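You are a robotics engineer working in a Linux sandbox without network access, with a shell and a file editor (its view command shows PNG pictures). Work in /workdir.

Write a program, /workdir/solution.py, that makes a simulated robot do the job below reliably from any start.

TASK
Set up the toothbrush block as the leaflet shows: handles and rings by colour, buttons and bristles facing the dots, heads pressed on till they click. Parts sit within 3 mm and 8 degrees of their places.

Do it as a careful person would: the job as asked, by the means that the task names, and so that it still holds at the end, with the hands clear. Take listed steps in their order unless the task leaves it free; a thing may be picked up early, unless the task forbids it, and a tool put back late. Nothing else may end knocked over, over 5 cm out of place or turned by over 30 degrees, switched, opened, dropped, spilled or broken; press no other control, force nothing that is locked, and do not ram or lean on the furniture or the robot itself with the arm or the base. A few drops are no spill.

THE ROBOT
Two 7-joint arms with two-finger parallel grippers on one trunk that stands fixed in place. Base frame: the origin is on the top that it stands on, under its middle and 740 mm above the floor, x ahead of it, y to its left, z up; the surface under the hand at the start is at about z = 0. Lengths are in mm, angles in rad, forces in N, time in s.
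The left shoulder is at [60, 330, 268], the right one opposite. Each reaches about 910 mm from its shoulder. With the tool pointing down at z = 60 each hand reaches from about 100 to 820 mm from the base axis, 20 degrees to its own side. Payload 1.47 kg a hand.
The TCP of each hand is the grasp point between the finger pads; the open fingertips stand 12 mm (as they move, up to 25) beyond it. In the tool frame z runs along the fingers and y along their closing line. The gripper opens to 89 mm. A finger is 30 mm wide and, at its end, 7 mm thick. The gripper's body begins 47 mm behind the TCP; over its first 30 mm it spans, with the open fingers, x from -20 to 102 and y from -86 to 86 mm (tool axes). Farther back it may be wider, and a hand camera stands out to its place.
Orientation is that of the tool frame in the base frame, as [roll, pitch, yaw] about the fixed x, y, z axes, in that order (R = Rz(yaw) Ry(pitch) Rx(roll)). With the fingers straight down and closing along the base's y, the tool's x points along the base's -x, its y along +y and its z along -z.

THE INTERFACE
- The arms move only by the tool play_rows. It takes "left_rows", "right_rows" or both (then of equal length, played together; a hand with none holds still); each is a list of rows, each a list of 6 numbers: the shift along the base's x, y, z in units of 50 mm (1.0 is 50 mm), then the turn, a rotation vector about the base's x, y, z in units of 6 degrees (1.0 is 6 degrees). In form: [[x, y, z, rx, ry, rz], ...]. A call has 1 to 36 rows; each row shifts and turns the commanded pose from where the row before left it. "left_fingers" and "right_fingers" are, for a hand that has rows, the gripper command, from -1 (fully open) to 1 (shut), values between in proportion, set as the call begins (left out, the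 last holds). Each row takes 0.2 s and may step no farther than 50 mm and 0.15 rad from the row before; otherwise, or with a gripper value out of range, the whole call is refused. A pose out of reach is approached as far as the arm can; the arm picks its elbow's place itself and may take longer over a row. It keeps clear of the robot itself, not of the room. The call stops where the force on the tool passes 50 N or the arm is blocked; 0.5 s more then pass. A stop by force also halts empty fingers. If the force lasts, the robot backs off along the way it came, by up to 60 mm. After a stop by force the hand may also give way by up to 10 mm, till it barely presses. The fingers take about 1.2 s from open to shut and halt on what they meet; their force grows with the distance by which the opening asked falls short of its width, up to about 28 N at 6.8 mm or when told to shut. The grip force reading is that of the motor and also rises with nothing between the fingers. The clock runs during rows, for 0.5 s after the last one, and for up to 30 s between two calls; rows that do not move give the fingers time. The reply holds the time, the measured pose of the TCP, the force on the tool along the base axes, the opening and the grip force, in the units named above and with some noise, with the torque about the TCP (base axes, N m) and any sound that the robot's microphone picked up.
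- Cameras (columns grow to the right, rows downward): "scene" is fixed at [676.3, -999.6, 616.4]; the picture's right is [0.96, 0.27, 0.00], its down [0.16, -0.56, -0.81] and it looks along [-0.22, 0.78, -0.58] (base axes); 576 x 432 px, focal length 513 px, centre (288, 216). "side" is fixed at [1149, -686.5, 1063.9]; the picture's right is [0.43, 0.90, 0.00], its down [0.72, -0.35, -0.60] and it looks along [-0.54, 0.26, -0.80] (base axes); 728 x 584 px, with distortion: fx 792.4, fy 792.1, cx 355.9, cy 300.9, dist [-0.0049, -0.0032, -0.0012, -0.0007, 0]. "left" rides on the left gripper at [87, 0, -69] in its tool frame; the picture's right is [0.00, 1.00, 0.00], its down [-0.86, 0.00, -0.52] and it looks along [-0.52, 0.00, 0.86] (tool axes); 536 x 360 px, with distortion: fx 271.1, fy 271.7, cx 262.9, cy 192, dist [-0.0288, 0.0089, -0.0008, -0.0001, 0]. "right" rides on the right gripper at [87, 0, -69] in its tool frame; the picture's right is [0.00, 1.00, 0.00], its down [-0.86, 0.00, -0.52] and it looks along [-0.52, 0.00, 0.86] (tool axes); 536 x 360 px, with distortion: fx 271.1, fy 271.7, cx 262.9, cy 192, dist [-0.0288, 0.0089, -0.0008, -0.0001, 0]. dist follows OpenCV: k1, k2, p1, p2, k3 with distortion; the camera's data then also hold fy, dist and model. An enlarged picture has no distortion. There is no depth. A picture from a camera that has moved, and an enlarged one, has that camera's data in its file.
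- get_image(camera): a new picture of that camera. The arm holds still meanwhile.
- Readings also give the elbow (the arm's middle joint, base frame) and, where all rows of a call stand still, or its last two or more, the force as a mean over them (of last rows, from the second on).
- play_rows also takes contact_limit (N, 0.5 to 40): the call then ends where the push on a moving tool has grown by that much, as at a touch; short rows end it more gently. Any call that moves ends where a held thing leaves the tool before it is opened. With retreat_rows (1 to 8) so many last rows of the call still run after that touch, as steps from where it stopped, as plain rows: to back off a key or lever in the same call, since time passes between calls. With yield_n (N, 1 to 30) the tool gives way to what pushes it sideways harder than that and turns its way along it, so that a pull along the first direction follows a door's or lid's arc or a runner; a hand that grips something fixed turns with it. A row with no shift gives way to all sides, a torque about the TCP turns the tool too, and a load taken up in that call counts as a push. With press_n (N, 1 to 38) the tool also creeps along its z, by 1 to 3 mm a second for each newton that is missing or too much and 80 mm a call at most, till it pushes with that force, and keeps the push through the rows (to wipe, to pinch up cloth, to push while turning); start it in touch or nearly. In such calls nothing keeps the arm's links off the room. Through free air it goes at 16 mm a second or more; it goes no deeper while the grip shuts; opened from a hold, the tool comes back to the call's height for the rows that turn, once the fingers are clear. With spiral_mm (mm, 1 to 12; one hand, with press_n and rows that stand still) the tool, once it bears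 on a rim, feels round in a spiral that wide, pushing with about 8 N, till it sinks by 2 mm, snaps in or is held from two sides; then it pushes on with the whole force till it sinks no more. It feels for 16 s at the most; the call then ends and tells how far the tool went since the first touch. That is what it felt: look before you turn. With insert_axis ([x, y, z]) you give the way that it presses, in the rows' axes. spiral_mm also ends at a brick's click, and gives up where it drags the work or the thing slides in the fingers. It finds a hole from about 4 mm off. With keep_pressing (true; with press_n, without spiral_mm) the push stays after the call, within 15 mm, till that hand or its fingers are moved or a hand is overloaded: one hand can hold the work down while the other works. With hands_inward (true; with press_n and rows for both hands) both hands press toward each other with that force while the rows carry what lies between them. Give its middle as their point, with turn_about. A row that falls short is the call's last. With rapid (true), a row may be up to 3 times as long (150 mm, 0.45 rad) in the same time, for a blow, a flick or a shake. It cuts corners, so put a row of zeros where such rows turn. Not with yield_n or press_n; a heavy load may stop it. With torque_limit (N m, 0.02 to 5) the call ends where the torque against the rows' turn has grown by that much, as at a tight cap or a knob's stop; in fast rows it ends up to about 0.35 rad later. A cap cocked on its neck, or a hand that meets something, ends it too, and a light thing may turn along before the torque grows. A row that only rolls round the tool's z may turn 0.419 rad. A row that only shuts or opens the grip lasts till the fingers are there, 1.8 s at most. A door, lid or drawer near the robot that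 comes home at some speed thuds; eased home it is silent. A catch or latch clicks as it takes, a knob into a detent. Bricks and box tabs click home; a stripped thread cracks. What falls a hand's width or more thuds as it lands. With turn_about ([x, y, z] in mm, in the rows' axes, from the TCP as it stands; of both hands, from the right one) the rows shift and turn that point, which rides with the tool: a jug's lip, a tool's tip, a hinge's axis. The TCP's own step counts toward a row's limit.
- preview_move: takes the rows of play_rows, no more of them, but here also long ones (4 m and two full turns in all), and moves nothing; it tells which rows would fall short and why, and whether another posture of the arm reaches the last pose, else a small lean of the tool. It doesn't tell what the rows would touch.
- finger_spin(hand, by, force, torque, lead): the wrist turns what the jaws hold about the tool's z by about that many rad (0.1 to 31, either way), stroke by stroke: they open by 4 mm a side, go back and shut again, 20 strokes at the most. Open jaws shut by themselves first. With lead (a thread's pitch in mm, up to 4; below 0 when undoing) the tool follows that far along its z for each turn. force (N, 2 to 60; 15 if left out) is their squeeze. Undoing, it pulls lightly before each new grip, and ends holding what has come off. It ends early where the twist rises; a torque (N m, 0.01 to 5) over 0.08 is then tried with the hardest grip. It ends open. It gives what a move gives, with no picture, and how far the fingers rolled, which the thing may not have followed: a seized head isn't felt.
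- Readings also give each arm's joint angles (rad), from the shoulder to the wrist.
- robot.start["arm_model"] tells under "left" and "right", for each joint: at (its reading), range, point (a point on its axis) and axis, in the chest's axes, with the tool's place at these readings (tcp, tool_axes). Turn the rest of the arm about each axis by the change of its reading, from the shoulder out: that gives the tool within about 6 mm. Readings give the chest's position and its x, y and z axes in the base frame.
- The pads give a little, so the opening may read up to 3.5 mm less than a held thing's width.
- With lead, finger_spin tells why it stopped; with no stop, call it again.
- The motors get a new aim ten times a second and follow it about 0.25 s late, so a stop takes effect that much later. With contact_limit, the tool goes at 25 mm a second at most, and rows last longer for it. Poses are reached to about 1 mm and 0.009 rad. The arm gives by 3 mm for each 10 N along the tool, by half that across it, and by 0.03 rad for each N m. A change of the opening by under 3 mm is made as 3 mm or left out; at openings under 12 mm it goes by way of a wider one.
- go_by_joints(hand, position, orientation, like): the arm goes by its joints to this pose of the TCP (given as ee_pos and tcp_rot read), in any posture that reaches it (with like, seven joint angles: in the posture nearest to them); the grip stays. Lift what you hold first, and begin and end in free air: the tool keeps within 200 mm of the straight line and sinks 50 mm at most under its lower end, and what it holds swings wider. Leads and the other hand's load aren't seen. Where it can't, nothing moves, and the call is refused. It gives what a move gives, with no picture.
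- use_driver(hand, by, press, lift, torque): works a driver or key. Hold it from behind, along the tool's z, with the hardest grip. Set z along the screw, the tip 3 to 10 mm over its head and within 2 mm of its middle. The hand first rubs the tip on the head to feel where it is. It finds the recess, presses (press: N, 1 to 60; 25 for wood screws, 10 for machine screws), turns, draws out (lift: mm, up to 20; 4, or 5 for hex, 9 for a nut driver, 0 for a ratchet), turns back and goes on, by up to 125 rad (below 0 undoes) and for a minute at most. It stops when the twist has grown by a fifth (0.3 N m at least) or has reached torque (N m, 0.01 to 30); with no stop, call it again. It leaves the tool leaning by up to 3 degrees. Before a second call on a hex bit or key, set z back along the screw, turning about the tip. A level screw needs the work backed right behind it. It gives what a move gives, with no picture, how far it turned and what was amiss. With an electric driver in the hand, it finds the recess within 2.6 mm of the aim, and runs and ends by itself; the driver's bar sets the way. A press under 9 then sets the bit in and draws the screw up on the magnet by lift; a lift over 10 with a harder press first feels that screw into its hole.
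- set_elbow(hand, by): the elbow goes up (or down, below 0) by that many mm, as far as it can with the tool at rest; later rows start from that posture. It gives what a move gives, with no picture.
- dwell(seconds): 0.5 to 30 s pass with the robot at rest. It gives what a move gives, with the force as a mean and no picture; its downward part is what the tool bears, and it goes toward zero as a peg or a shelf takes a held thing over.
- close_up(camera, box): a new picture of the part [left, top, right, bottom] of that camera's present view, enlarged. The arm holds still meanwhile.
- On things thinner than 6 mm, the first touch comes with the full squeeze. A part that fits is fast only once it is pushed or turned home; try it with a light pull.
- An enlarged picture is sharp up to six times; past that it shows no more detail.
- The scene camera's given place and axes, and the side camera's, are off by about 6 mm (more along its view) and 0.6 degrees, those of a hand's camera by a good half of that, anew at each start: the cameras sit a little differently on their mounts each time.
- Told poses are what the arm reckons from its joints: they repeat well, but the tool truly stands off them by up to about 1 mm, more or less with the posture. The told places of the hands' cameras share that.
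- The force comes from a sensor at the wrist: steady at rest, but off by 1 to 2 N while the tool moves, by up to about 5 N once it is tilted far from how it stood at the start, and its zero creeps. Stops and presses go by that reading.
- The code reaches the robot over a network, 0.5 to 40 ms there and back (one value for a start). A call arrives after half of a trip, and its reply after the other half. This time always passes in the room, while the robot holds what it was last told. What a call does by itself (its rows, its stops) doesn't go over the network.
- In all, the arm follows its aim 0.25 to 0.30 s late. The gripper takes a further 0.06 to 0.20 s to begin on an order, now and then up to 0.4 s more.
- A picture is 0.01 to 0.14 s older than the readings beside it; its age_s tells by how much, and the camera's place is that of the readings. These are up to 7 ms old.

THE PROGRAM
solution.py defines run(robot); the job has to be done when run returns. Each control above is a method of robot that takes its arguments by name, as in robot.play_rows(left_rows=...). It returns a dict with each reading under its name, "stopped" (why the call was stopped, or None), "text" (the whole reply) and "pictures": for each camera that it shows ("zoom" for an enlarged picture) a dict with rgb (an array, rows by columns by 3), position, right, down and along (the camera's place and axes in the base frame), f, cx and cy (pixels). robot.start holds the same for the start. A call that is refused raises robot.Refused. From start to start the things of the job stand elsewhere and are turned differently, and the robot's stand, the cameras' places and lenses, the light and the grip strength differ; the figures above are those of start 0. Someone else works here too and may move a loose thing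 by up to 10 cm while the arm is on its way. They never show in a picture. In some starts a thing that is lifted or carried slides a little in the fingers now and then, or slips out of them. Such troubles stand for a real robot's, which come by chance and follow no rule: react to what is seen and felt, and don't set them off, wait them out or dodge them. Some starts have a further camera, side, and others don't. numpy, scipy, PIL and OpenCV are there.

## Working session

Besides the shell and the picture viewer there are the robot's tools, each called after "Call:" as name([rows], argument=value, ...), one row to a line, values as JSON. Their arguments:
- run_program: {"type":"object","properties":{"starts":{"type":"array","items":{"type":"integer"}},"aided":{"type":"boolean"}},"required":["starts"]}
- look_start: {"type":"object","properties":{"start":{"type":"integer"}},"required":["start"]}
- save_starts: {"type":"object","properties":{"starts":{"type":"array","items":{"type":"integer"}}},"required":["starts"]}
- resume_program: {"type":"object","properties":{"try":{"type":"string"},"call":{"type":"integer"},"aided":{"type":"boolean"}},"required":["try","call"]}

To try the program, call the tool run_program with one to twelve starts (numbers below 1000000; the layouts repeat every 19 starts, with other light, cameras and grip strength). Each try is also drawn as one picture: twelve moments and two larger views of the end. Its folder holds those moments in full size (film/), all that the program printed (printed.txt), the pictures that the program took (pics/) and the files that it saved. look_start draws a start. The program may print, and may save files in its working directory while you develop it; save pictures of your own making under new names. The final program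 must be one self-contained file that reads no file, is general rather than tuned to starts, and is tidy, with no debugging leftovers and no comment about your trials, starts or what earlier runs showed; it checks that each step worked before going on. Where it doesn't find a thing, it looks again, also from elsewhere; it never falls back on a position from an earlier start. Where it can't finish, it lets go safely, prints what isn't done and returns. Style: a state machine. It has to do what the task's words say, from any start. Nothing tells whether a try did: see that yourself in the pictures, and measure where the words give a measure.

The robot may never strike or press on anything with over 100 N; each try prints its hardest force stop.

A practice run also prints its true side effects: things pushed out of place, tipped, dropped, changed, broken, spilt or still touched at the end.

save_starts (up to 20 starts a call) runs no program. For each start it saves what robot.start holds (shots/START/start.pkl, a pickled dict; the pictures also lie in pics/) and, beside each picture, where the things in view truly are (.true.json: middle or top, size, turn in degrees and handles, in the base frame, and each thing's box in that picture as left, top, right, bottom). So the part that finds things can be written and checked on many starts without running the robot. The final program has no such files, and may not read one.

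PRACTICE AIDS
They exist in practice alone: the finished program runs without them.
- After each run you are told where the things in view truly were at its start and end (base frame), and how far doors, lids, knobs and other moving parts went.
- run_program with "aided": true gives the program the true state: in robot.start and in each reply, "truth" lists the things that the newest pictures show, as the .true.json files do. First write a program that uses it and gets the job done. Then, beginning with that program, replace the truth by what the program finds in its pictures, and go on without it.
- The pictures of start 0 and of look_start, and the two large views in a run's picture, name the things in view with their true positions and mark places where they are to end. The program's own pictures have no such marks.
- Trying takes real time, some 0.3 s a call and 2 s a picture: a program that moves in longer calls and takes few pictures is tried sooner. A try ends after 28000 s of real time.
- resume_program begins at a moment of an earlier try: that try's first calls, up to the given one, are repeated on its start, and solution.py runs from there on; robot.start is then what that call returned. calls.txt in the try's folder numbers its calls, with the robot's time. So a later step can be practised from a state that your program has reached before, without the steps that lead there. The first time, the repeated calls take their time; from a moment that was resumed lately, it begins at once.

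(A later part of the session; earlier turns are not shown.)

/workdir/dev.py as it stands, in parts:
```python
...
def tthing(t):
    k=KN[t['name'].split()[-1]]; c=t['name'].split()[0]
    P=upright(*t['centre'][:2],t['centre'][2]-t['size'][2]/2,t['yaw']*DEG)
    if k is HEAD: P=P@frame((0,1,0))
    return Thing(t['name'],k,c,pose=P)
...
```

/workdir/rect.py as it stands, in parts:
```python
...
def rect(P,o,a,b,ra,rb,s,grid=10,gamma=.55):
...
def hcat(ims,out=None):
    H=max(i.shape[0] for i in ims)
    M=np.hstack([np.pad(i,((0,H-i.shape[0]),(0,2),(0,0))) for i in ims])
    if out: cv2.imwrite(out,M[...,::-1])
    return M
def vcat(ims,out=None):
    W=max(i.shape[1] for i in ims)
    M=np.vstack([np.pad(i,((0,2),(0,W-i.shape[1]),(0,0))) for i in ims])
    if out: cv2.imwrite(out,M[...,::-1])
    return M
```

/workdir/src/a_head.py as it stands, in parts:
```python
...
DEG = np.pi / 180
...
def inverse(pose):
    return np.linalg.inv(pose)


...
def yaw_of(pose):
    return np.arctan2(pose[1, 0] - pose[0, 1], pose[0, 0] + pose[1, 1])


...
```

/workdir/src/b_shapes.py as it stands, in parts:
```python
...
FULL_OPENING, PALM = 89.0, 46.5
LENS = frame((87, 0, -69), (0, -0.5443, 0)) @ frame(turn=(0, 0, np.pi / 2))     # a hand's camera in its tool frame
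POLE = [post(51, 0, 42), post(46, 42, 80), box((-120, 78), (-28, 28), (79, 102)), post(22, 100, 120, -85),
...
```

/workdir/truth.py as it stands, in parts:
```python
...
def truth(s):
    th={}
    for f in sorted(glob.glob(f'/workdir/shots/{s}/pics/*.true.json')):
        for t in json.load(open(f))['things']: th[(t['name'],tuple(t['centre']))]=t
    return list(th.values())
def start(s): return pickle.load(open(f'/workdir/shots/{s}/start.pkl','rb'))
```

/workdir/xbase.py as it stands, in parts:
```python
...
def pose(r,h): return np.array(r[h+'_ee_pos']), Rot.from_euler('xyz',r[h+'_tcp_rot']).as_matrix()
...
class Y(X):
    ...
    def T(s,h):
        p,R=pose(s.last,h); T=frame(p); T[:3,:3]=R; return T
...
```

```bash
cd /workdir; cat src/d_motion.py; cat dev.py truth.py rect.py mont.py t6.py
```

```text
# --------------------------------------------------------------------------- moving the arms

CRUISE = 180.0      # fingers and loads pass over loose things at this height


class Arm:
    """One arm: its readings, and the calls that move it."""

    def __init__(self, robot, name):
        self.robot, self.name = robot, name
        chest = frame(robot.start["chest position"])
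        chest[:3, :3] = np.array(robot.start["chest axes"]).T
        self.chain = Chain(robot.start["arm_model"][name], chest)
        self.mount = np.eye(4)      # the camera's true pose in its told one
        self.load = None            # the thing in the fingers
        self.load_pose = None       # its pose in the tool frame
        self.rest = None            # the posture in which it waits for the other arm
        self.read(robot.start)

    def read(self, reply):
        self.reply = reply
        turn = Rotation.from_euler("xyz", reply[self.name + "_tcp_rot"]).as_rotvec()
        self.pose = frame(reply[self.name + "_ee_pos"], turn)
        self.joints = np.array(reply[self.name + "_joint angles"])
        self.opening = reply[self.name + "_grip_width"]

    def play(self, rows, **options):
        """Plays rows of shifts and turns; tells whether the call was stopped."""
        rows = np.array(rows, float) / np.repeat([50, 6 * DEG], 3)
        self.read(self.robot.play_rows(**{self.name + "_rows": rows.tolist()}, **options))
        return self.reply["stopped"] is not None

    def shift(self, by, turn=(0, 0, 0), step=20.0, **options):
        count = int(np.clip(np.ceil(max(length(by) / step, length(turn) / 0.08)), 1, 36))
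        return self.play([np.hstack([by, turn]) / count] * count, **options)

    def move(self, goal, **options):
        """Goes straight to a pose.  A turn too small for the arm to make is left out."""
        turn = turn_between(self.pose, goal)
        return self.shift(goal[:3, 3] - self.pose[:3, 3], turn * (length(turn) > 0.011), **options)

    def glide(self, goal, **options):
        if self.move(goal, **options) or length(goal[:3, 3] - self.pose[:3, 3]) > 4:
            raise Setback(f"the {self.name} hand did not get to its goal ({self.reply['stopped']})")

    def home_in(self, point, goal, within):
        """Nudges the tool till a point of its frame lies at the goal."""
        for _ in range(5):
            miss = goal - apply(self.pose, point)
            if length(miss) < within:
                break
            self.shift(miss * (1.0 if length(miss) > 1.5 else 0.7))

    def fingers(self, opening):
        order = float(np.clip(1 - 2 * opening / FULL_OPENING, -1, 1))
        self.play([np.zeros(6)], **{self.name + "_fingers": order})

    def swing(self, joints):
        """Goes by the joints, in legs so short that the tool stays near a straight line."""
        legs = int(np.ceil(max(np.abs(joints - self.joints)[:6].max(), 0.01) / 0.9))
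        for posture in np.linspace(self.joints, joints, legs + 1)[1:]:
            pose = self.chain.forward(posture)[0][0]
            self.read(self.robot.go_by_joints(
                hand=self.name, position=pose[:3, 3].tolist(), like=posture.tolist(),
                orientation=Rotation.from_matrix(pose[:3, :3]).as_euler("xyz").tolist()))
            if self.reply["stopped"]:
                raise Setback(f"the {self.name} arm was stopped on its way ({self.reply['stopped']})")

    def folded(self, bearing, wrist=np.pi / 2, height=400.0):
        """The posture with the hand drawn in, at that angle of the first joint."""
        azimuth = bearing * np.sign(self.chain.axes[0, 2])
        place = self.chain.shoulder * (1, 1, 0) + (230 * np.cos(azimuth), 230 * np.sin(azimuth), height)
        joints = self.chain.solve(shifted(tool_down(azimuth), place)[None])[0][0]
        joints[6] = wrist
        return joints

    def postures(self, poses, seed=None):
        """Postures for poses, and which are usable: not stretched, the camera off the forearm."""
        joints, sound = self.chain.solve(poses, seed)
        return joints, sound & (joints[:, 3] > 0.68) & (joints[:, 5] < 2.35) & (np.abs(joints[:, 4]) < 2.2)

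    def link_balls(self, joints):
        """Spheres (n, m, 4) round upper arm, forearm and wrist."""
        points = self.chain.forward(joints)[1]
        shoulder, elbow, wrist = points[:, 1], points[:, 3], points[:, 4]
        middles = [(shoulder + elbow) / 2, elbow] + [elbow + part * (wrist - elbow) for part in (0.25, 0.5, 0.75, 1)]
        radii = np.broadcast_to(np.array([100.0, 100, 90, 80, 75, 75])[:, None], (len(points), 6, 1))
        return np.concatenate([np.stack(middles, 1), radii], 2)

    def column(self):
        return post(68, 0, 330, *self.chain.shoulder[:2])

    def solids(self, joints):
        """The whole arm in a posture, as the other arm has to keep off it."""
        tool = self.chain.forward(joints)[0][0]
        hand = [box((-58, 45), (-90, 90), (-290, 26)), box((45, 115), (-18, 18), (-130, -62))]
        return ([self.column(), post(118, 150, 345, *self.chain.shoulder[:2])] + [solid.at(tool) for solid in hand]
                + [Solid(frame(ball[:3]), (0, 0, 0), pad=ball[3]) for ball in self.link_balls(joints)[0]])


def carried(poses, balls):
    """Spheres (m, 4) of a moving frame, at each of its poses (n, 4, 4)."""
    middles = balls[:, :3] @ np.swapaxes(poses[:, :3, :3], 1, 2) + poses[:, None, :3, 3]
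    return np.concatenate([middles, np.broadcast_to(balls[:, 3:], (*middles.shape[:2], 1))], 2)


def gaps(balls, solids):
    """The least gap between each set of spheres (n, m, 4) and the solids, up to 50 mm."""
    least = np.full(len(balls), 50.0)
    middles = balls[..., :3].mean(1)
    reach = (length(balls[..., :3] - middles[:, None]) + balls[..., 3]).max(1, initial=0)
    for solid in solids:
        near = np.flatnonzero(solid.distance(middles) - reach < least)
        if len(near):
            least[near] = np.minimum(least[near], (solid.distance(balls[near, :, :3]) - balls[near, :, 3]).min(1))
    return least


class Room:
    """Everything that an arm has to keep off, and the ways round it."""

    BEARINGS = circle(1, 0, 24)

    def __init__(self, arms, things):
        self.arms, self.things = arms, things
        self.limits = np.full(len(self.BEARINGS), np.inf)

    def other(self, arm):
        return self.arms[1 - self.arms.index(arm)]

    def fence(self, leaflet):
        """A wall may stand right behind the leaflet: the arms go no farther that way than it or their own sweep."""
        taken = np.vstack([apply(leaflet.pose, rectangle((-210, 210), (-96, 96), 0, 96))]
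                          + [circle(235, 0, 24, *arm.chain.shoulder[:2]) for arm in self.arms])
        behind = self.BEARINGS @ leaflet.pose[:3, 1] > np.cos(25 * DEG)
        self.limits = np.where(behind, (taken @ self.BEARINGS.T).max(0), np.inf)

    def solids(self, arm, without=()):
        other = self.other(arm)
        return (POLE + [arm.column()] + other.solids(other.joints if other.rest is None else other.rest)
                + [solid for thing in self.things if thing not in without for solid in thing.solids()])

    def clearance(self, arm, joints, hand, solids):
        """The least gap that the arm, with the spheres of its hand, keeps in each posture."""
        sets = carried(arm.chain.forward(joints)[0], hand), arm.link_balls(joints)
        ends = np.concatenate([sets[0][:, ::3], sets[1]], 1)
        to_wall = (self.limits - ends[..., :3] @ self.BEARINGS.T - ends[..., 3:]).min((1, 2), initial=50)
        apart = [solid for solid in solids if length((solid.pose[:3, 3] - arm.chain.shoulder)[:2]) > 1]
        return np.minimum(np.minimum(gaps(sets[0], solids), gaps(sets[1], apart)), to_wall + 15)

    def hand_balls(self, arm):
        balls = [BODY_BALLS, finger_balls(arm.opening)]
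        if arm.load:
            balls.append(carried(arm.load_pose[None], arm.load.kind.balls())[0])
        return np.vstack(balls)

    def route(self, arm, goal):
        """Postures that lead to the goal high over the loose things, or None."""
        hand = self.hand_balls(arm)
        solids = self.solids(arm, [arm.load]) + [box((-2000, 2000), (-2000, 2000), (-100, CRUISE - 20))]
        ends = np.array([arm.joints, goal])
        at_ends = self.clearance(arm, ends, hand, solids)
        stops = [[], []]
        for side, (joints, pose) in enumerate(zip(ends, arm.chain.forward(ends)[0])):
            inward = unit((arm.chain.shoulder - pose[:3, 3]) * (1, 1, 0))
            higher = [shifted(pose, up * UP + back * inward) for up, back in ((70, 0), (150, 0), (110, 90), (150, -80))]
            postures, usable = arm.postures(np.array(higher), joints)
            stops[side] = [*postures[usable], arm.folded(joints[0], joints[6], 450)]
        nodes = [*ends, *stops[0], *stops[1]]
        firsts, lasts = range(2, 2 + len(stops[0])), range(2 + len(stops[0]), len(nodes))
        ways = [(0, *a, *b, 1) for a in [(), *((i,) for i in firsts), *((i, firsts[-1]) for i in firsts[:-1])]
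                for b in [(), *((i,) for i in lasts), *((lasts[-1], i) for i in lasts[:-1])]]
        checked = {}

        def free(a, b):
            if (a, b) not in checked:
                line = np.linspace(nodes[a], nodes[b], 3 + int(np.abs(nodes[a] - nodes[b]).max() / 0.04))
                allowed = np.minimum(18, (at_ends - 2 + 20 * np.abs(line[:, None] - ends)[..., :6].max(2)).min(1))
                checked[a, b] = np.all(self.clearance(arm, line, hand, solids) > allowed)
            return checked[a, b]

        def effort(way):
            return sum(0.3 + length((nodes[a] - nodes[b])[:6]) for a, b in zip(way, way[1:]))

        for way in sorted(ways, key=effort):
            if all(free(a, b) for a, b in zip(way, way[1:])):
                return [nodes[i] for i in way[1:]]
        return None

    def follow(self, arm, goal):
        if np.abs(goal - arm.joints).max() < 0.02:
            return
        route = self.route(arm, goal)
        if route is None:
            raise Setback(f"the {arm.name} arm finds no clear way")
        for joints in route:
            arm.swing(joints)

    def travel(self, arm, goal):
        """Takes an arm to a posture, once the other has made room."""
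        other = self.other(arm)
        if np.abs(other.rest - other.joints).max() > 0.15:
            self.follow(other, other.rest)
        self.follow(arm, goal)

    def choose_rests(self):
        """Each arm is to wait folded, turned as far from the things as it can."""
        places = np.array([thing.pose[:3, 3] for thing in self.things
                           if thing.pose is not None and thing.kind is not LEAFLET] + [np.zeros(3)])
        for arm in self.arms:
            best = -np.inf
            for way in (-1, 1):
                bearings = np.arange(arm.joints[0], way * 2.4, way * 0.1)
                postures = np.array([arm.folded(bearing) for bearing in [arm.joints[0], *bearings]])
                clear = self.clearance(arm, postures, self.hand_balls(arm), self.solids(arm)) > 20
                for joints in postures[np.logical_and.accumulate(clear)]:
                    spare = length((arm.chain.forward(joints)[0][0, :3, 3] - places)[:, :2]).min()
                    if min(spare, 400) > best:
                        best, arm.rest = min(spare, 400), joints
import glob,time,sys,os
for _f in sorted(glob.glob('/workdir/src/[a-y]_*.py')): exec(compile(open(_f).read(),_f,'exec'))
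from truth import *
from rect import hcat,vcat,rect
KN={'block':BLOCK,'handle':HANDLE,'ring':RING,'head':HEAD,'cover':COVER,'tube':TUBE,'beaker':BEAKER,'leaflet':LEAFLET}
def tthing(t):
    k=KN[t['name'].split()[-1]]; c=t['name'].split()[0]
    P=upright(*t['centre'][:2],t['centre'][2]-t['size'][2]/2,t['yaw']*DEG)
    if k is HEAD: P=P@frame((0,1,0))
    return Thing(t['name'],k,c,pose=P)
def draw(view,items,txt='',sc=1):
    im=cv2.resize(view.rgb,None,fx=sc,fy=sc,interpolation=cv2.INTER_AREA if sc<1 else cv2.INTER_CUBIC)
    for th,P,*bl in items:
        o=Outline(th,P,view,bl[0] if bl else ())
        for p,b in zip(o.pixels,o.bounding): cv2.circle(im,tuple((((p+.5)*sc-.5)*8).round().astype(int).tolist()),5,(255,0,0) if b else (0,0,255),-1,cv2.LINE_AA,3)
    cv2.putText(im,txt,(2,12),0,.42,(255,255,255),3); cv2.putText(im,txt,(2,12),0,.42,(0,0,0),1)
    return im
def perr(P,Q): return (P[:3,3]-Q[:3,3]).round(1).tolist(), round(float(wrapped(yaw_of(P)-yaw_of(Q))/DEG),1)
import json,glob,pickle,numpy as np
def truth(s):
    th={}
    for f in sorted(glob.glob(f'/workdir/shots/{s}/pics/*.true.json')):
        for t in json.load(open(f))['things']: th[(t['name'],tuple(t['centre']))]=t
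    return list(th.values())
def start(s): return pickle.load(open(f'/workdir/shots/{s}/start.pkl','rb'))
import numpy as np,cv2,pickle
from xbase import pose
def proj(P,X):
    v=(np.asarray(X,float)-P['position'])@np.array([P['right'],P['down'],P['along']]).T
    return np.stack([P['f']*v[...,0]/v[...,2]+P['cx'],P.get('fy',P['f'])*v[...,1]/v[...,2]+P['cy']],-1)
def rect(P,o,a,b,ra,rb,s,grid=10,gamma=.55):
    A,B=np.meshgrid(np.arange(ra[0],ra[1],1/s),np.arange(rb[0],rb[1],1/s))
    uv=proj(P,np.array(o)+A[...,None]*np.array(a)+B[...,None]*np.array(b)).astype('f4')-.5
    im=cv2.remap(P['rgb'],uv[...,0],uv[...,1],cv2.INTER_CUBIC)
    im=(255*(im/255.)**gamma).astype('u1'); ov=im.copy()
    for g in np.arange(np.ceil(ra[0]/grid)*grid,ra[1],grid):
        x=int(round((g-ra[0])*s)); cv2.line(ov,(x,0),(x,9999),(255,0,0),1)
    for g in np.arange(np.ceil(rb[0]/grid)*grid,rb[1],grid):
        x=int(round((g-rb[0])*s)); cv2.line(ov,(0,x),(9999,x),(255,0,0),1)
    im=cv2.addWeighted(im,.7,ov,.3,0)
    for g in np.arange(np.ceil(ra[0]/grid)*grid,ra[1],grid): cv2.putText(im,'%g'%g,(int((g-ra[0])*s)+1,10),0,.33,(0,0,255))
    for g in np.arange(np.ceil(rb[0]/grid)*grid,rb[1],grid): cv2.putText(im,'%g'%g,(0,int((g-rb[0])*s)-1),0,.33,(0,0,255))
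    return im
def hcat(ims,out=None):
    H=max(i.shape[0] for i in ims)
    M=np.hstack([np.pad(i,((0,H-i.shape[0]),(0,2),(0,0))) for i in ims])
    if out: cv2.imwrite(out,M[...,::-1])
    return M
def vcat(ims,out=None):
    W=max(i.shape[1] for i in ims)
    M=np.vstack([np.pad(i,((0,2),(0,W-i.shape[1]),(0,0))) for i in ims])
    if out: cv2.imwrite(out,M[...,::-1])
    return M
import sys
from PIL import Image, ImageDraw
def mont(fs,out,cols=3,w=None):
    ims=[Image.open(f).convert('RGB') for f in fs]
    if w: ims=[i.resize((w,int(i.height*w/i.width)),Image.LANCZOS) for i in ims]
    W=max(i.width for i in ims);H=max(i.height for i in ims)
    M=Image.new('RGB',(W*cols,H*((len(ims)+cols-1)//cols)))
    for k,i in enumerate(ims):
        ImageDraw.Draw(i).text((3,3),'/'.join(fs[k].split('/')[-3::2])[-30:],fill=(255,0,0))
        M.paste(i,(k%cols*W,k//cols*H))
    M.save(out)
if __name__=='__main__':
    mont(sys.argv[4:],sys.argv[1],int(sys.argv[2]),int(sys.argv[3]) or None)
from dev import *
D=[]
for s in range(38):
    st=start(s)
    for h in HANDS:
        T=frame(st[h+'_ee_pos'],Rotation.from_euler('xyz',st[h+'_tcp_rot']).as_rotvec()); M=inverse(T)@View(st['pictures'][h]).told
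        D.append(np.r_[M[:3,3],turn_between(LENS,M)*1000])
print(np.mean(D,0).round(2),np.std(D,0).round(2))
for s in range(0,38):
    st=start(s); T={t['name']:tthing(t) for t in truth(s)}; out=[]
    for n,cams in(('toothbrush block',['scene','side']),('leaflet',['scene','left','right'])):
      for cam in cams:
        v=View(st['pictures'][cam],opening=89 if cam in HANDS else None); t0=time.time(); th=T[n]
        c=search(th,v,standing(th.kind))
        F=[(su,fit(th,p,[v],reach=12,slacks=(6,4,3,2))) for su,p in c]
        ok=lambda f: length(f.pose[:2,3]-th.pose[:2,3])<50 and abs(perr(f.pose,th.pose)[1])<6
        g=[x for x in F if ok(x[1])]; b=[x for x in F if not ok(x[1])]
        fm=lambda L: '%2d,%2d,%2d'%max((f.painted*100,f.sharp*100,su*100) for su,f in L) if L else '--------'
        out.append(fm(g)+'/'+fm(b))
    print(s,' | '.join(out),'%.1f'%(time.time()-t0),flush=True)
```

```bash
cd /workdir; cat xbase.py pr.sh tab.py; python3 mont.py pics/m.png 2 728 start0/pics/000_scene.png start0/pics/000_side.png start0/pics/000_left.png start0/pics/000_right.png; cat shots/0/pics/*scene.true.json | head -60
```

```text
import numpy as np, pickle
from scipy.spatial.transform import Rotation as Rot
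def pose(r,h): return np.array(r[h+'_ee_pos']), Rot.from_euler('xyz',r[h+'_tcp_rot']).as_matrix()
def down(yaw,tilt=0):
    # yaw (deg): direction of tool x (camera side) in base; tilt about tool y
    return Rot.from_euler('z',yaw,degrees=True).as_matrix()@np.diag([1.,-1,-1])@Rot.from_euler('y',tilt,degrees=True).as_matrix()
class X:
    def __init__(s,robot): s.r=robot; s.last=robot.start; s.log=[]
    def move(s,h,p,R=None,step=45,**k):
        p0,R0=pose(s.last,h)
        if R is None: R=R0
        d=np.array(p)-p0; w=Rot.from_matrix(R@R0.T).as_rotvec()
        n=int(max(1,np.ceil(np.linalg.norm(d)/step),np.ceil(np.linalg.norm(w)/.14)))
        n=min(n,36)
        s.last=s.r.play_rows(**{h+'_rows':[list(d/n/50)+list(np.degrees(w)/n/6)]*n},**k)
        s.show(h,'move %s'%np.round(p,1)); return s.last
    def show(s,h,t):
        r=s.last
        print(t,'->',r['clock'],r[h+'_ee_pos'],r[h+'_tcp_rot'],'F',r[h+'_wrist_force'],'w',r[h+'_grip_width'],r[h+'_grip_force'],'q',r[h+'_joint angles'],r['stopped'],{k:v for k,v in r.items() if not k.startswith(('left_','right_','chest')) and 'allow' not in k and k not in('text','truth','pictures','clock','stopped')} or '')
    def grip(s,h,w,n=1):
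        s.last=s.r.play_rows(**{h+'_rows':[[0]*6]*n,h+'_fingers':float(np.clip(1-2*w/89,-1,1))}); s.show(h,'grip %s'%w)
    def zoom(s,cam,p,size):
        if cam in('left','right'):
            t,R=pose(s.last,cam); c=t+R@[87,0,-69]; A=R@np.array([[0,1,0],[-.8556,0,-.5178],[-.5178,0,.8556]]).T
        else:
            P=s.r.start['pictures'][cam]; c=P['position']; A=np.array([P['right'],P['down'],P['along']]).T
        P=s.r.start['pictures'][cam]; H,W=P['rgb'].shape[:2]
        v=A.T@(np.array(p)-c); u=P['f']*v[:2]/v[2]+[P['cx'],P['cy']]; hh=min(H/2,max(H/12,P['f']*size/2/v[2])); hw=hh*W/H
        u=np.clip(u,[hw,hh],[W-hw,H-hh])
        r=s.r.close_up(camera=cam,box=[float(x) for x in(u[0]-hw,u[1]-hh,u[0]+hw,u[1]+hh)])
        s.log.append((cam,{k:v for k,v in s.last.items() if k!='pictures'},r))
        print('zoom',len(s.log),cam,np.round(p),r['text'])
        return r
    def look(s,h,p,az,el,dist):
        # camera at azimuth/elevation from p, aimed at it
        R=down(az,-(58.82-el))
        a=R@[-.5178,0,.8556]; c=np.array(p)-a*dist
        return c-R@[87,0,-69],R
    def save(s): pickle.dump(s.log,open('log.pkl','wb'))
class Y(X):
    def __init__(s,robot):
        X.__init__(s,robot); st=robot.start
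        chest=frame(st['chest position']); chest[:3,:3]=np.array(st['chest axes']).T
        s.c={h:Chain(st['arm_model'][h],chest) for h in HANDS}; s.aim={}
    def T(s,h):
        p,R=pose(s.last,h); T=frame(p); T[:3,:3]=R; return T
    def err(s,h,T): return (s.T(h)[:3,3]-T[:3,3]).round(1).tolist(), (turn_between(T,s.T(h))*1000).round().tolist()
    def rep(s,h,t,T):
        r=s.last
        print(t,r['clock'],'err',*s.err(h,T),'F',r[h+'_wrist_force'],'w',r[h+'_grip_width'],r[h+'_grip_force'],'q3',r[h+'_joint angles'][2],r['stopped'] or '',{k:v for k,v in r.items() if not k.startswith(('left_','right_','chest')) and 'allow' not in k and k not in('text','truth','pictures','clock','stopped')} or '')
    def go(s,h,T):
        q,ok=s.c[h].solve(T[None])
        s.last=s.r.go_by_joints(hand=h,position=T[:3,3].tolist(),orientation=Rot.from_matrix(T[:3,:3]).as_euler('xyz').tolist(),like=q[0].tolist())
        s.aim[h]=T; s.rep(h,'go dq=%.2f'%np.abs(q[0]-s.last[h+'_joint angles']).max(),T)
    def line(s,h,T,step=30,**k):
        d=T[:3,3]-s.aim[h][:3,3]; w=turn_between(s.aim[h],T)
        n=min(36,int(max(1,np.ceil(np.linalg.norm(d)/step),np.ceil(np.linalg.norm(w)/.14))))
        s.last=s.r.play_rows(**{h+'_rows':[list(d/n/50)+list(np.degrees(w)/n/6)]*n},**k)
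        s.aim[h]=s.T(h) if s.last['stopped'] or 'press_n' in k else T
        s.rep(h,'line',T)
    def gr(s,h,w):
        s.last=s.r.play_rows(**{h+'_rows':[[0]*6],h+'_fingers':float(np.clip(1-2*w/89,-1,1))}); s.rep(h,'grip %s'%w,s.aim[h])
    def settle(s,h,T,n=2):
        for i in range(n):
            M=s.T(h); A=frame(turn=turn_between(M,T))@s.aim[h]; A[:3,3]=s.aim[h][:3,3]+T[:3,3]-M[:3,3]
            import io,contextlib
            with contextlib.redirect_stdout(io.StringIO()): s.line(h,A)
            print(' settle',*s.err(h,T))
grep -v ^zoom $1/printed.txt | sed 's/{.stopped in[^}]*}//; s/the force on the tool changed by as much as was asked; the commanded pose now lies on the row.s line, as far along as the tool got/TOUCH/g; s/\.0\([],]\)/\1/g; s/q3 -\?0.0[0-9]*//' | cut -c1-300
import json,glob,pickle
for s in range(19):
    th={}
    for f in sorted(glob.glob(f'shots/{s}/pics/*.true.json')):
        for t in json.load(open(f))['things']:
            th[(t['name'],tuple(t['centre']))]=t
    d=pickle.load(open(f'shots/{s}/start.pkl','rb'))
    print('==',s,d['left_ee_pos'],d['right_ee_pos'],d['chest position'],d['chest axes'][0],{c:(p['rgb'].shape[:2],p['position'].round().tolist(),p['f']) for c,p in d['pictures'].items()})
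    for k in sorted(th):
        t=th[k]; print('   ',t['name'],t['centre'],t['size'],t['yaw'],t['tilt'],{a:b for a,b in t.items() if a not in('name','centre','size','yaw','tilt','foot_top_z','box')} or '')
{"time_s": 0.0, "things": [{"name": "toothbrush block", "centre": [425.0, -259.0, 15.0], "size": [256.0, 84.0, 30.0], "yaw": -46.0, "tilt": 0, "foot_top_z": [0.0, 30.0], "box": [217, 192, 315, 288]}, {"name": "teal toothbrush handle", "centre": [275.0, -232.0, 79.0], "size": [27.0, 27.0, 158.0], "yaw": -19.0, "tilt": 0, "foot_top_z": [0.0, 158.0], "box": [186, 152, 203, 224]}, {"name": "teal marker ring", "centre": [673.0, -488.0, 3.0], "size": [20.0, 20.0, 6.0], "yaw": -168.0, "tilt": 0, "foot_top_z": [0.0, 6.0], "box": [365, 355, 379, 368]}, {"name": "brush cover", "centre": [617.0, -299.0, 18.0], "size": [27.0, 27.0, 36.0], "yaw": -72.0, "tilt": 0, "foot_top_z": [0.0, 36.0], "box": [349, 255, 365, 279]}, {"name": "pink toothbrush handle", "centre": [178.0, -194.0, 79.0], "size": [27.0, 27.0, 158.0], "yaw": -92.0, "tilt": 0, "foot_top_z": [0.0, 158.0], "box": [149, 147, 169, 206]}, {"name": "pink marker ring", "centre": [703.0, -529.0, 3.0], "size": [20.0, 20.0, 6.0], "yaw": 134.0, "tilt": 0, "foot_top_z": [0.0, 6.0], "box": [381, 382, 396, 396]}, {"name": "brush cover", "centre": [749.0, -458.0, 18.0], "size": [27.0, 27.0, 36.0], "yaw": 25.0, "tilt": 0, "foot_top_z": [0.0, 36.0], "box": [416, 337, 438, 366]}, {"name": "rinsing beaker", "centre": [318.0, -379.0, 43.0], "size": [59.0, 59.0, 85.0], "yaw": -4.0, "tilt": 0, "foot_top_z": [0.0, 85.0], "box": [162, 223, 200, 280]}, {"name": "mint toothpaste tube", "centre": [442.0, -113.0, 65.0], "size": [46.0, 30.0, 130.0], "yaw": -166.0, "tilt": 0, "foot_top_z": [0.0, 130.0], "box": [281, 149, 303, 206]}, {"name": "brush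 head", "centre": [505.0, -421.0, 44.0], "size": [15.0, 16.0, 69.0], "yaw": -75.0, "tilt": 0, "foot_top_z": [10.0, 79.0], "box": [272, 271, 282, 307]}, {"name": "brush head", "centre": [541.0, -457.0, 44.0], "size": [15.0, 16.0, 69.0], "yaw": -10.0, "tilt": 0, "foot_top_z": [10.0, 79.0], "box": [287, 291, 298, 327]}, {"name": "leaflet", "centre": [599.0, -25.0, 133.0], "size": [420.0, 193.0, 265.0], "yaw": -46.0, "tilt": 0, "foot_top_z": [0.0, 265.0], "box": [293, 45, 486, 260]}]}
```

View /workdir/pics/m.png

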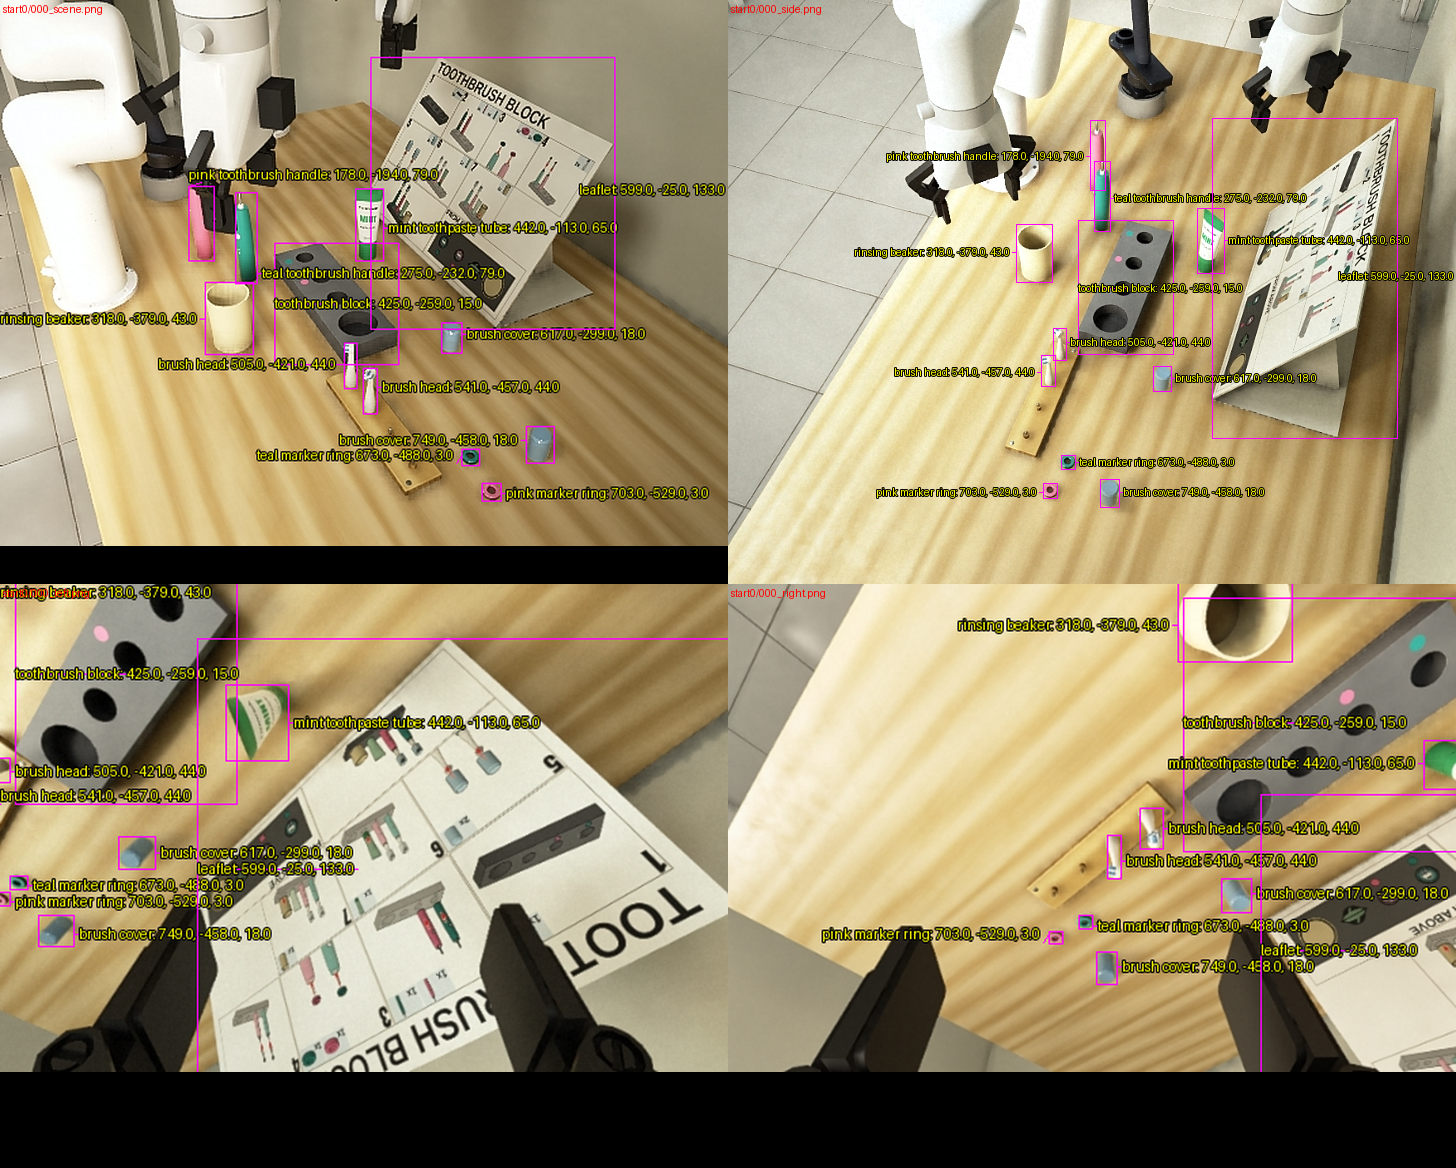

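```bash
cd /workdir; sed -i 's/LENS = frame((87, 0, -69)/LENS = frame((86.73, 0.3, -69)/' src/b_shapes.py
cat > t7.py <<'E'
from dev import *
ims=[]
for s in range(19):
    st=start(s); T={t['name']:tthing(t) for t in truth(s)}
    L=T['leaflet'].pose; B=T['toothbrush block'].pose
    print(s,'leaf',L[:2,3],round(yaw_of(L)/DEG),'block',B[:2,3],round(yaw_of(B)/DEG),'rel',(inverse(B)@L)[:2,3].round(), 'scene',st['pictures']['scene']['position'].round(), 'L',np.round(st['left_ee_pos']),'R',np.round(st['right_ee_pos']))
    ims.append(cv2.resize(st['pictures']['scene']['rgb'],(384,288),interpolation=cv2.INTER_AREA))
ims.append(ims[0]*0)
vcat([hcat(ims[i:i+5]) for i in range(0,20,5)],'pics/m.png')
E
python3 t7.py
```

```text
0 leaf [599. -25.] -46 block [ 425. -259.] -46 rel [-47. 288.] scene [  676. -1000.   616.] L [462. -30. 327.] R [ 413. -490.  309.]
1 leaf [558.  59.] -92 block [262.  82.] -129 rel [-168.  245.] scene [ 420. -629.  794.] L [457. 236. 298.] R [ 372. -125.  331.]
2 leaf [577.  20.] -54 block [ 343. -192.] -180 rel [-234. -212.] scene [-84.  81. 877.] L [463. -12. 308.] R [ 356. -402.  338.]
3 leaf [554. 268.] -88 block [319. 182.] -112 rel [-168.  186.] scene [ 461. -625.  742.] L [424. 486. 315.] R [391. -28. 280.]
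4 leaf [555.  -2.] -137 block [348. 162.] 167 rel [-239.  113.] scene [846. 457. 713.] L [427. 482. 273.] R [463.  24. 276.]
5 leaf [532. -91.] -62 block [ 301. -307.] 40 rel [316.  17.] scene [1065. -477.  684.] L [462. -18. 336.] R [ 187. -710.  285.]
6 leaf [573.  19.] -34 block [ 358. -178.] -51 rel [-18. 291.] scene [ 792. -633.  774.] L [462. -23. 303.] R [ 359. -473.  356.]
7 leaf [594. 185.] -144 block [306. 354.] 163 rel [-325.   77.] scene [  34. -192.  914.] L [372. 509. 356.] R [462.   4. 348.]
8 leaf [588. -40.] -51 block [ 431. -253.] 144 rel [  -2. -265.] scene [  307. -1058.   762.] L [462.  -1. 353.] R [ 326. -487.  311.]
9 leaf [629.  35.] -141 block [375. 230.] 54 rel [  -8. -320.] scene [-534.   47. 1136.] L [361. 393. 310.] R [387.  59. 323.]
10 leaf [612. -60.] -50 block [ 397. -308.] -3 rel [202. 259.] scene [  548. -1111.   637.] L [390. -37. 327.] R [ 387. -475.  291.]
11 leaf [510. -30.] -46 block [ 287. -203.] 152 rel [-116. -257.] scene [ 881. -405.  813.] L [462. -18. 325.] R [ 372. -441.  343.]
12 leaf [584.  14.] -47 block [ 352. -176.] -110 rel [-258.  153.] scene [  409. -1084.   714.] L [388. -53. 335.] R [ 391. -448.  334.]
13 leaf [571.  19.] -45 block [ 332. -217.] -44 rel [  8. 336.] scene [ 948. -748.  724.] L [389. -44. 325.] R [ 418. -483.  282.]
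14 leaf [621. -31.] -41 block [ 322. -157.] -164 rel [-322.  -39.] scene [  718. -1170.   948.] L [387. -62. 302.] R [ 352. -543.  250.]
15 leaf [574.  18.] -122 block [412. 294.] 125 rel [-319.   26.] scene [823. 734. 641.] L [372. 497. 355.] R [540.   8. 266.]
16 leaf [670. -97.] -55 block [ 428. -243.] -47 rel [ 58. 277.] scene [-109.  187.  621.] L [463.  -8. 306.] R [ 454. -477.  328.]
17 leaf [507. -23.] -36 block [ 328. -269.] 29 rel [276. 128.] scene [  962. -1188.   887.] L [389. -52. 336.] R [ 362. -540.  355.]
18 leaf [552. -84.] -44 block [ 290. -219.] 4 rel [271. 116.] scene [ 729. -707.  853.] L [462. -28. 264.] R [ 348. -541.  357.]
```

View /workdir/pics/m.png

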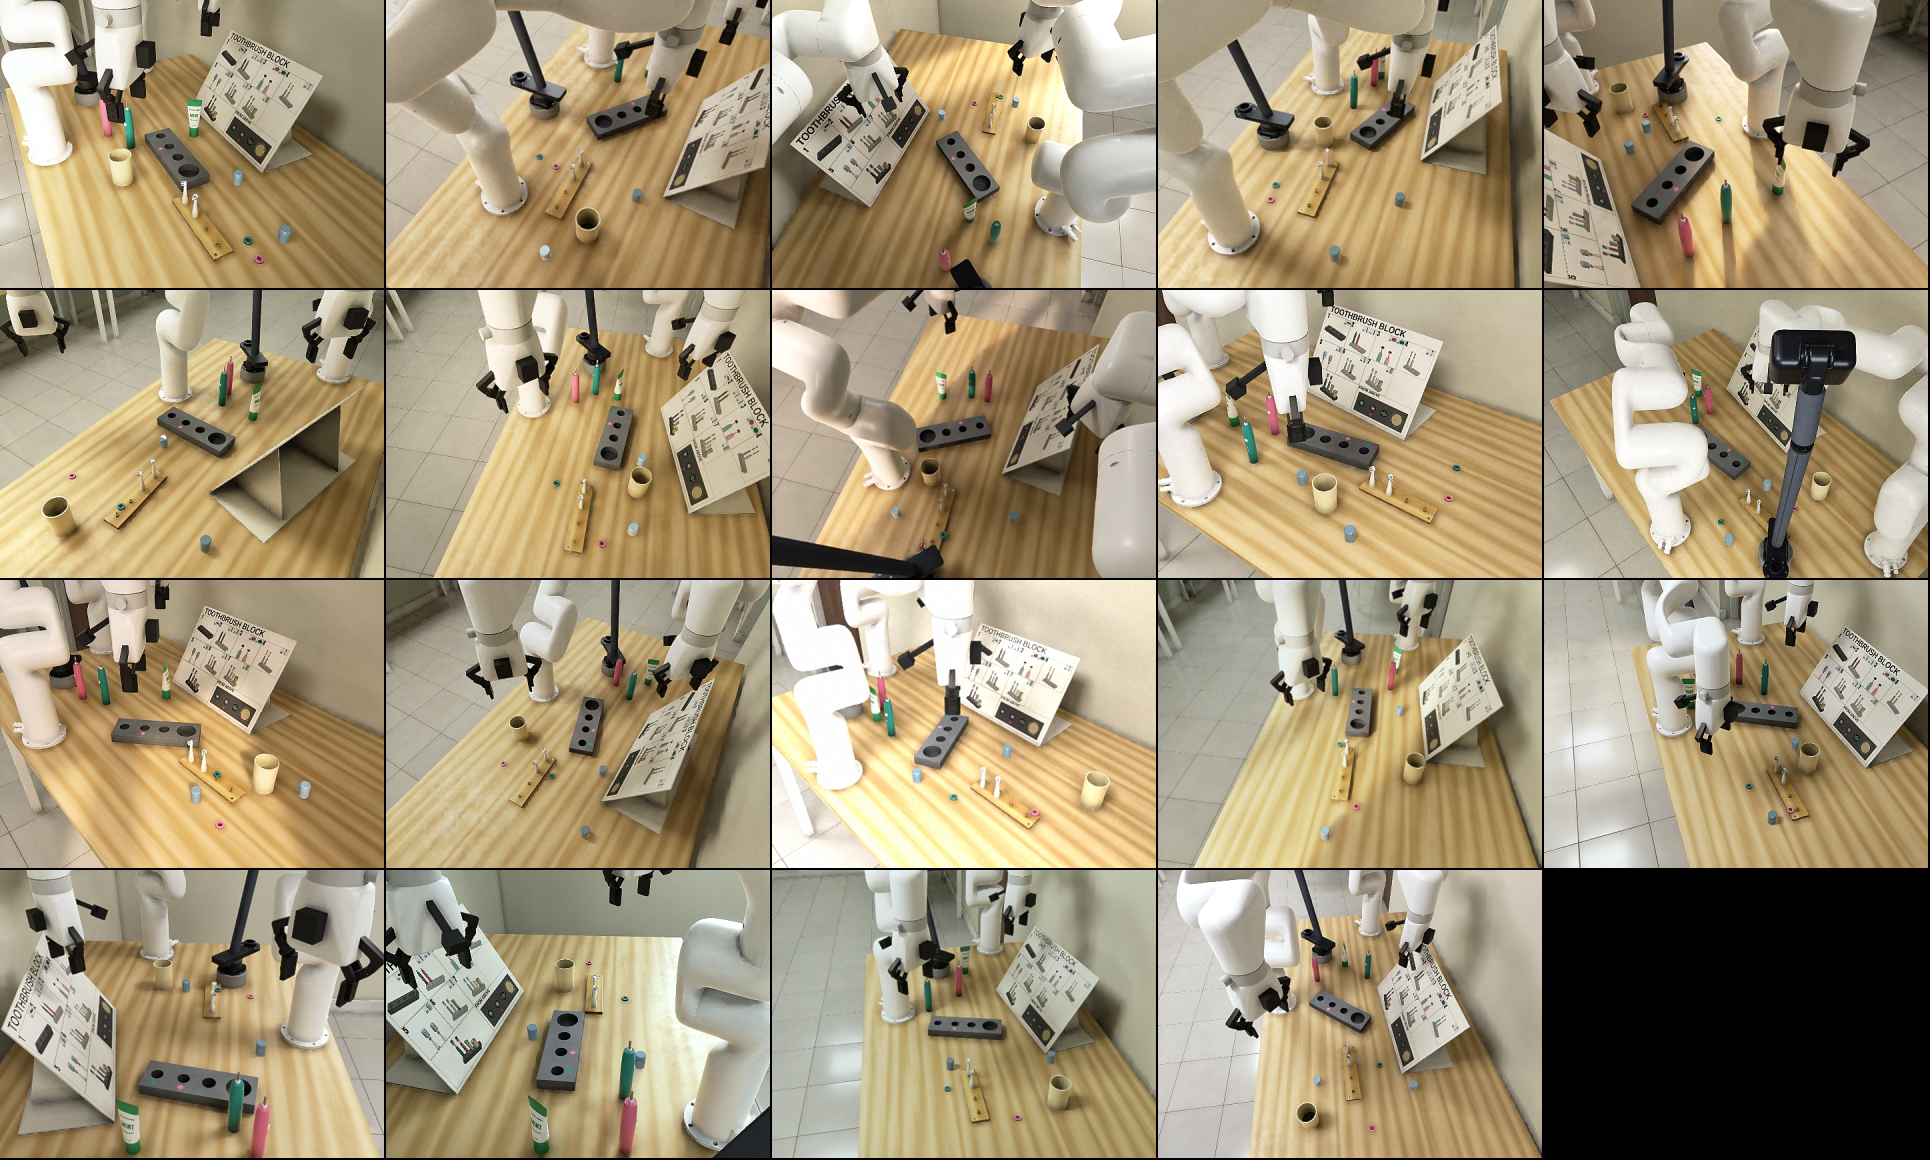

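```bash
cd /workdir; cat > t7.py <<'E'
from dev import *
ims=[]
for s,c in ((8,'scene'),(10,'scene'),(12,'scene'),(16,'scene')):
    st=start(s); T={t['name']:tthing(t) for t in truth(s)}
    L=T['leaflet'].pose@SHEET
    ims.append(rect(st['pictures'][c],L[:3,3],L[:3,0],L[:3,1],(-230,230),(-20,320),2,grid=20,gamma=1))
vcat([hcat(ims[i:i+2]) for i in range(0,4,2)],'pics/m.png')
E
python3 t7.py
```

```text
(no output)
```

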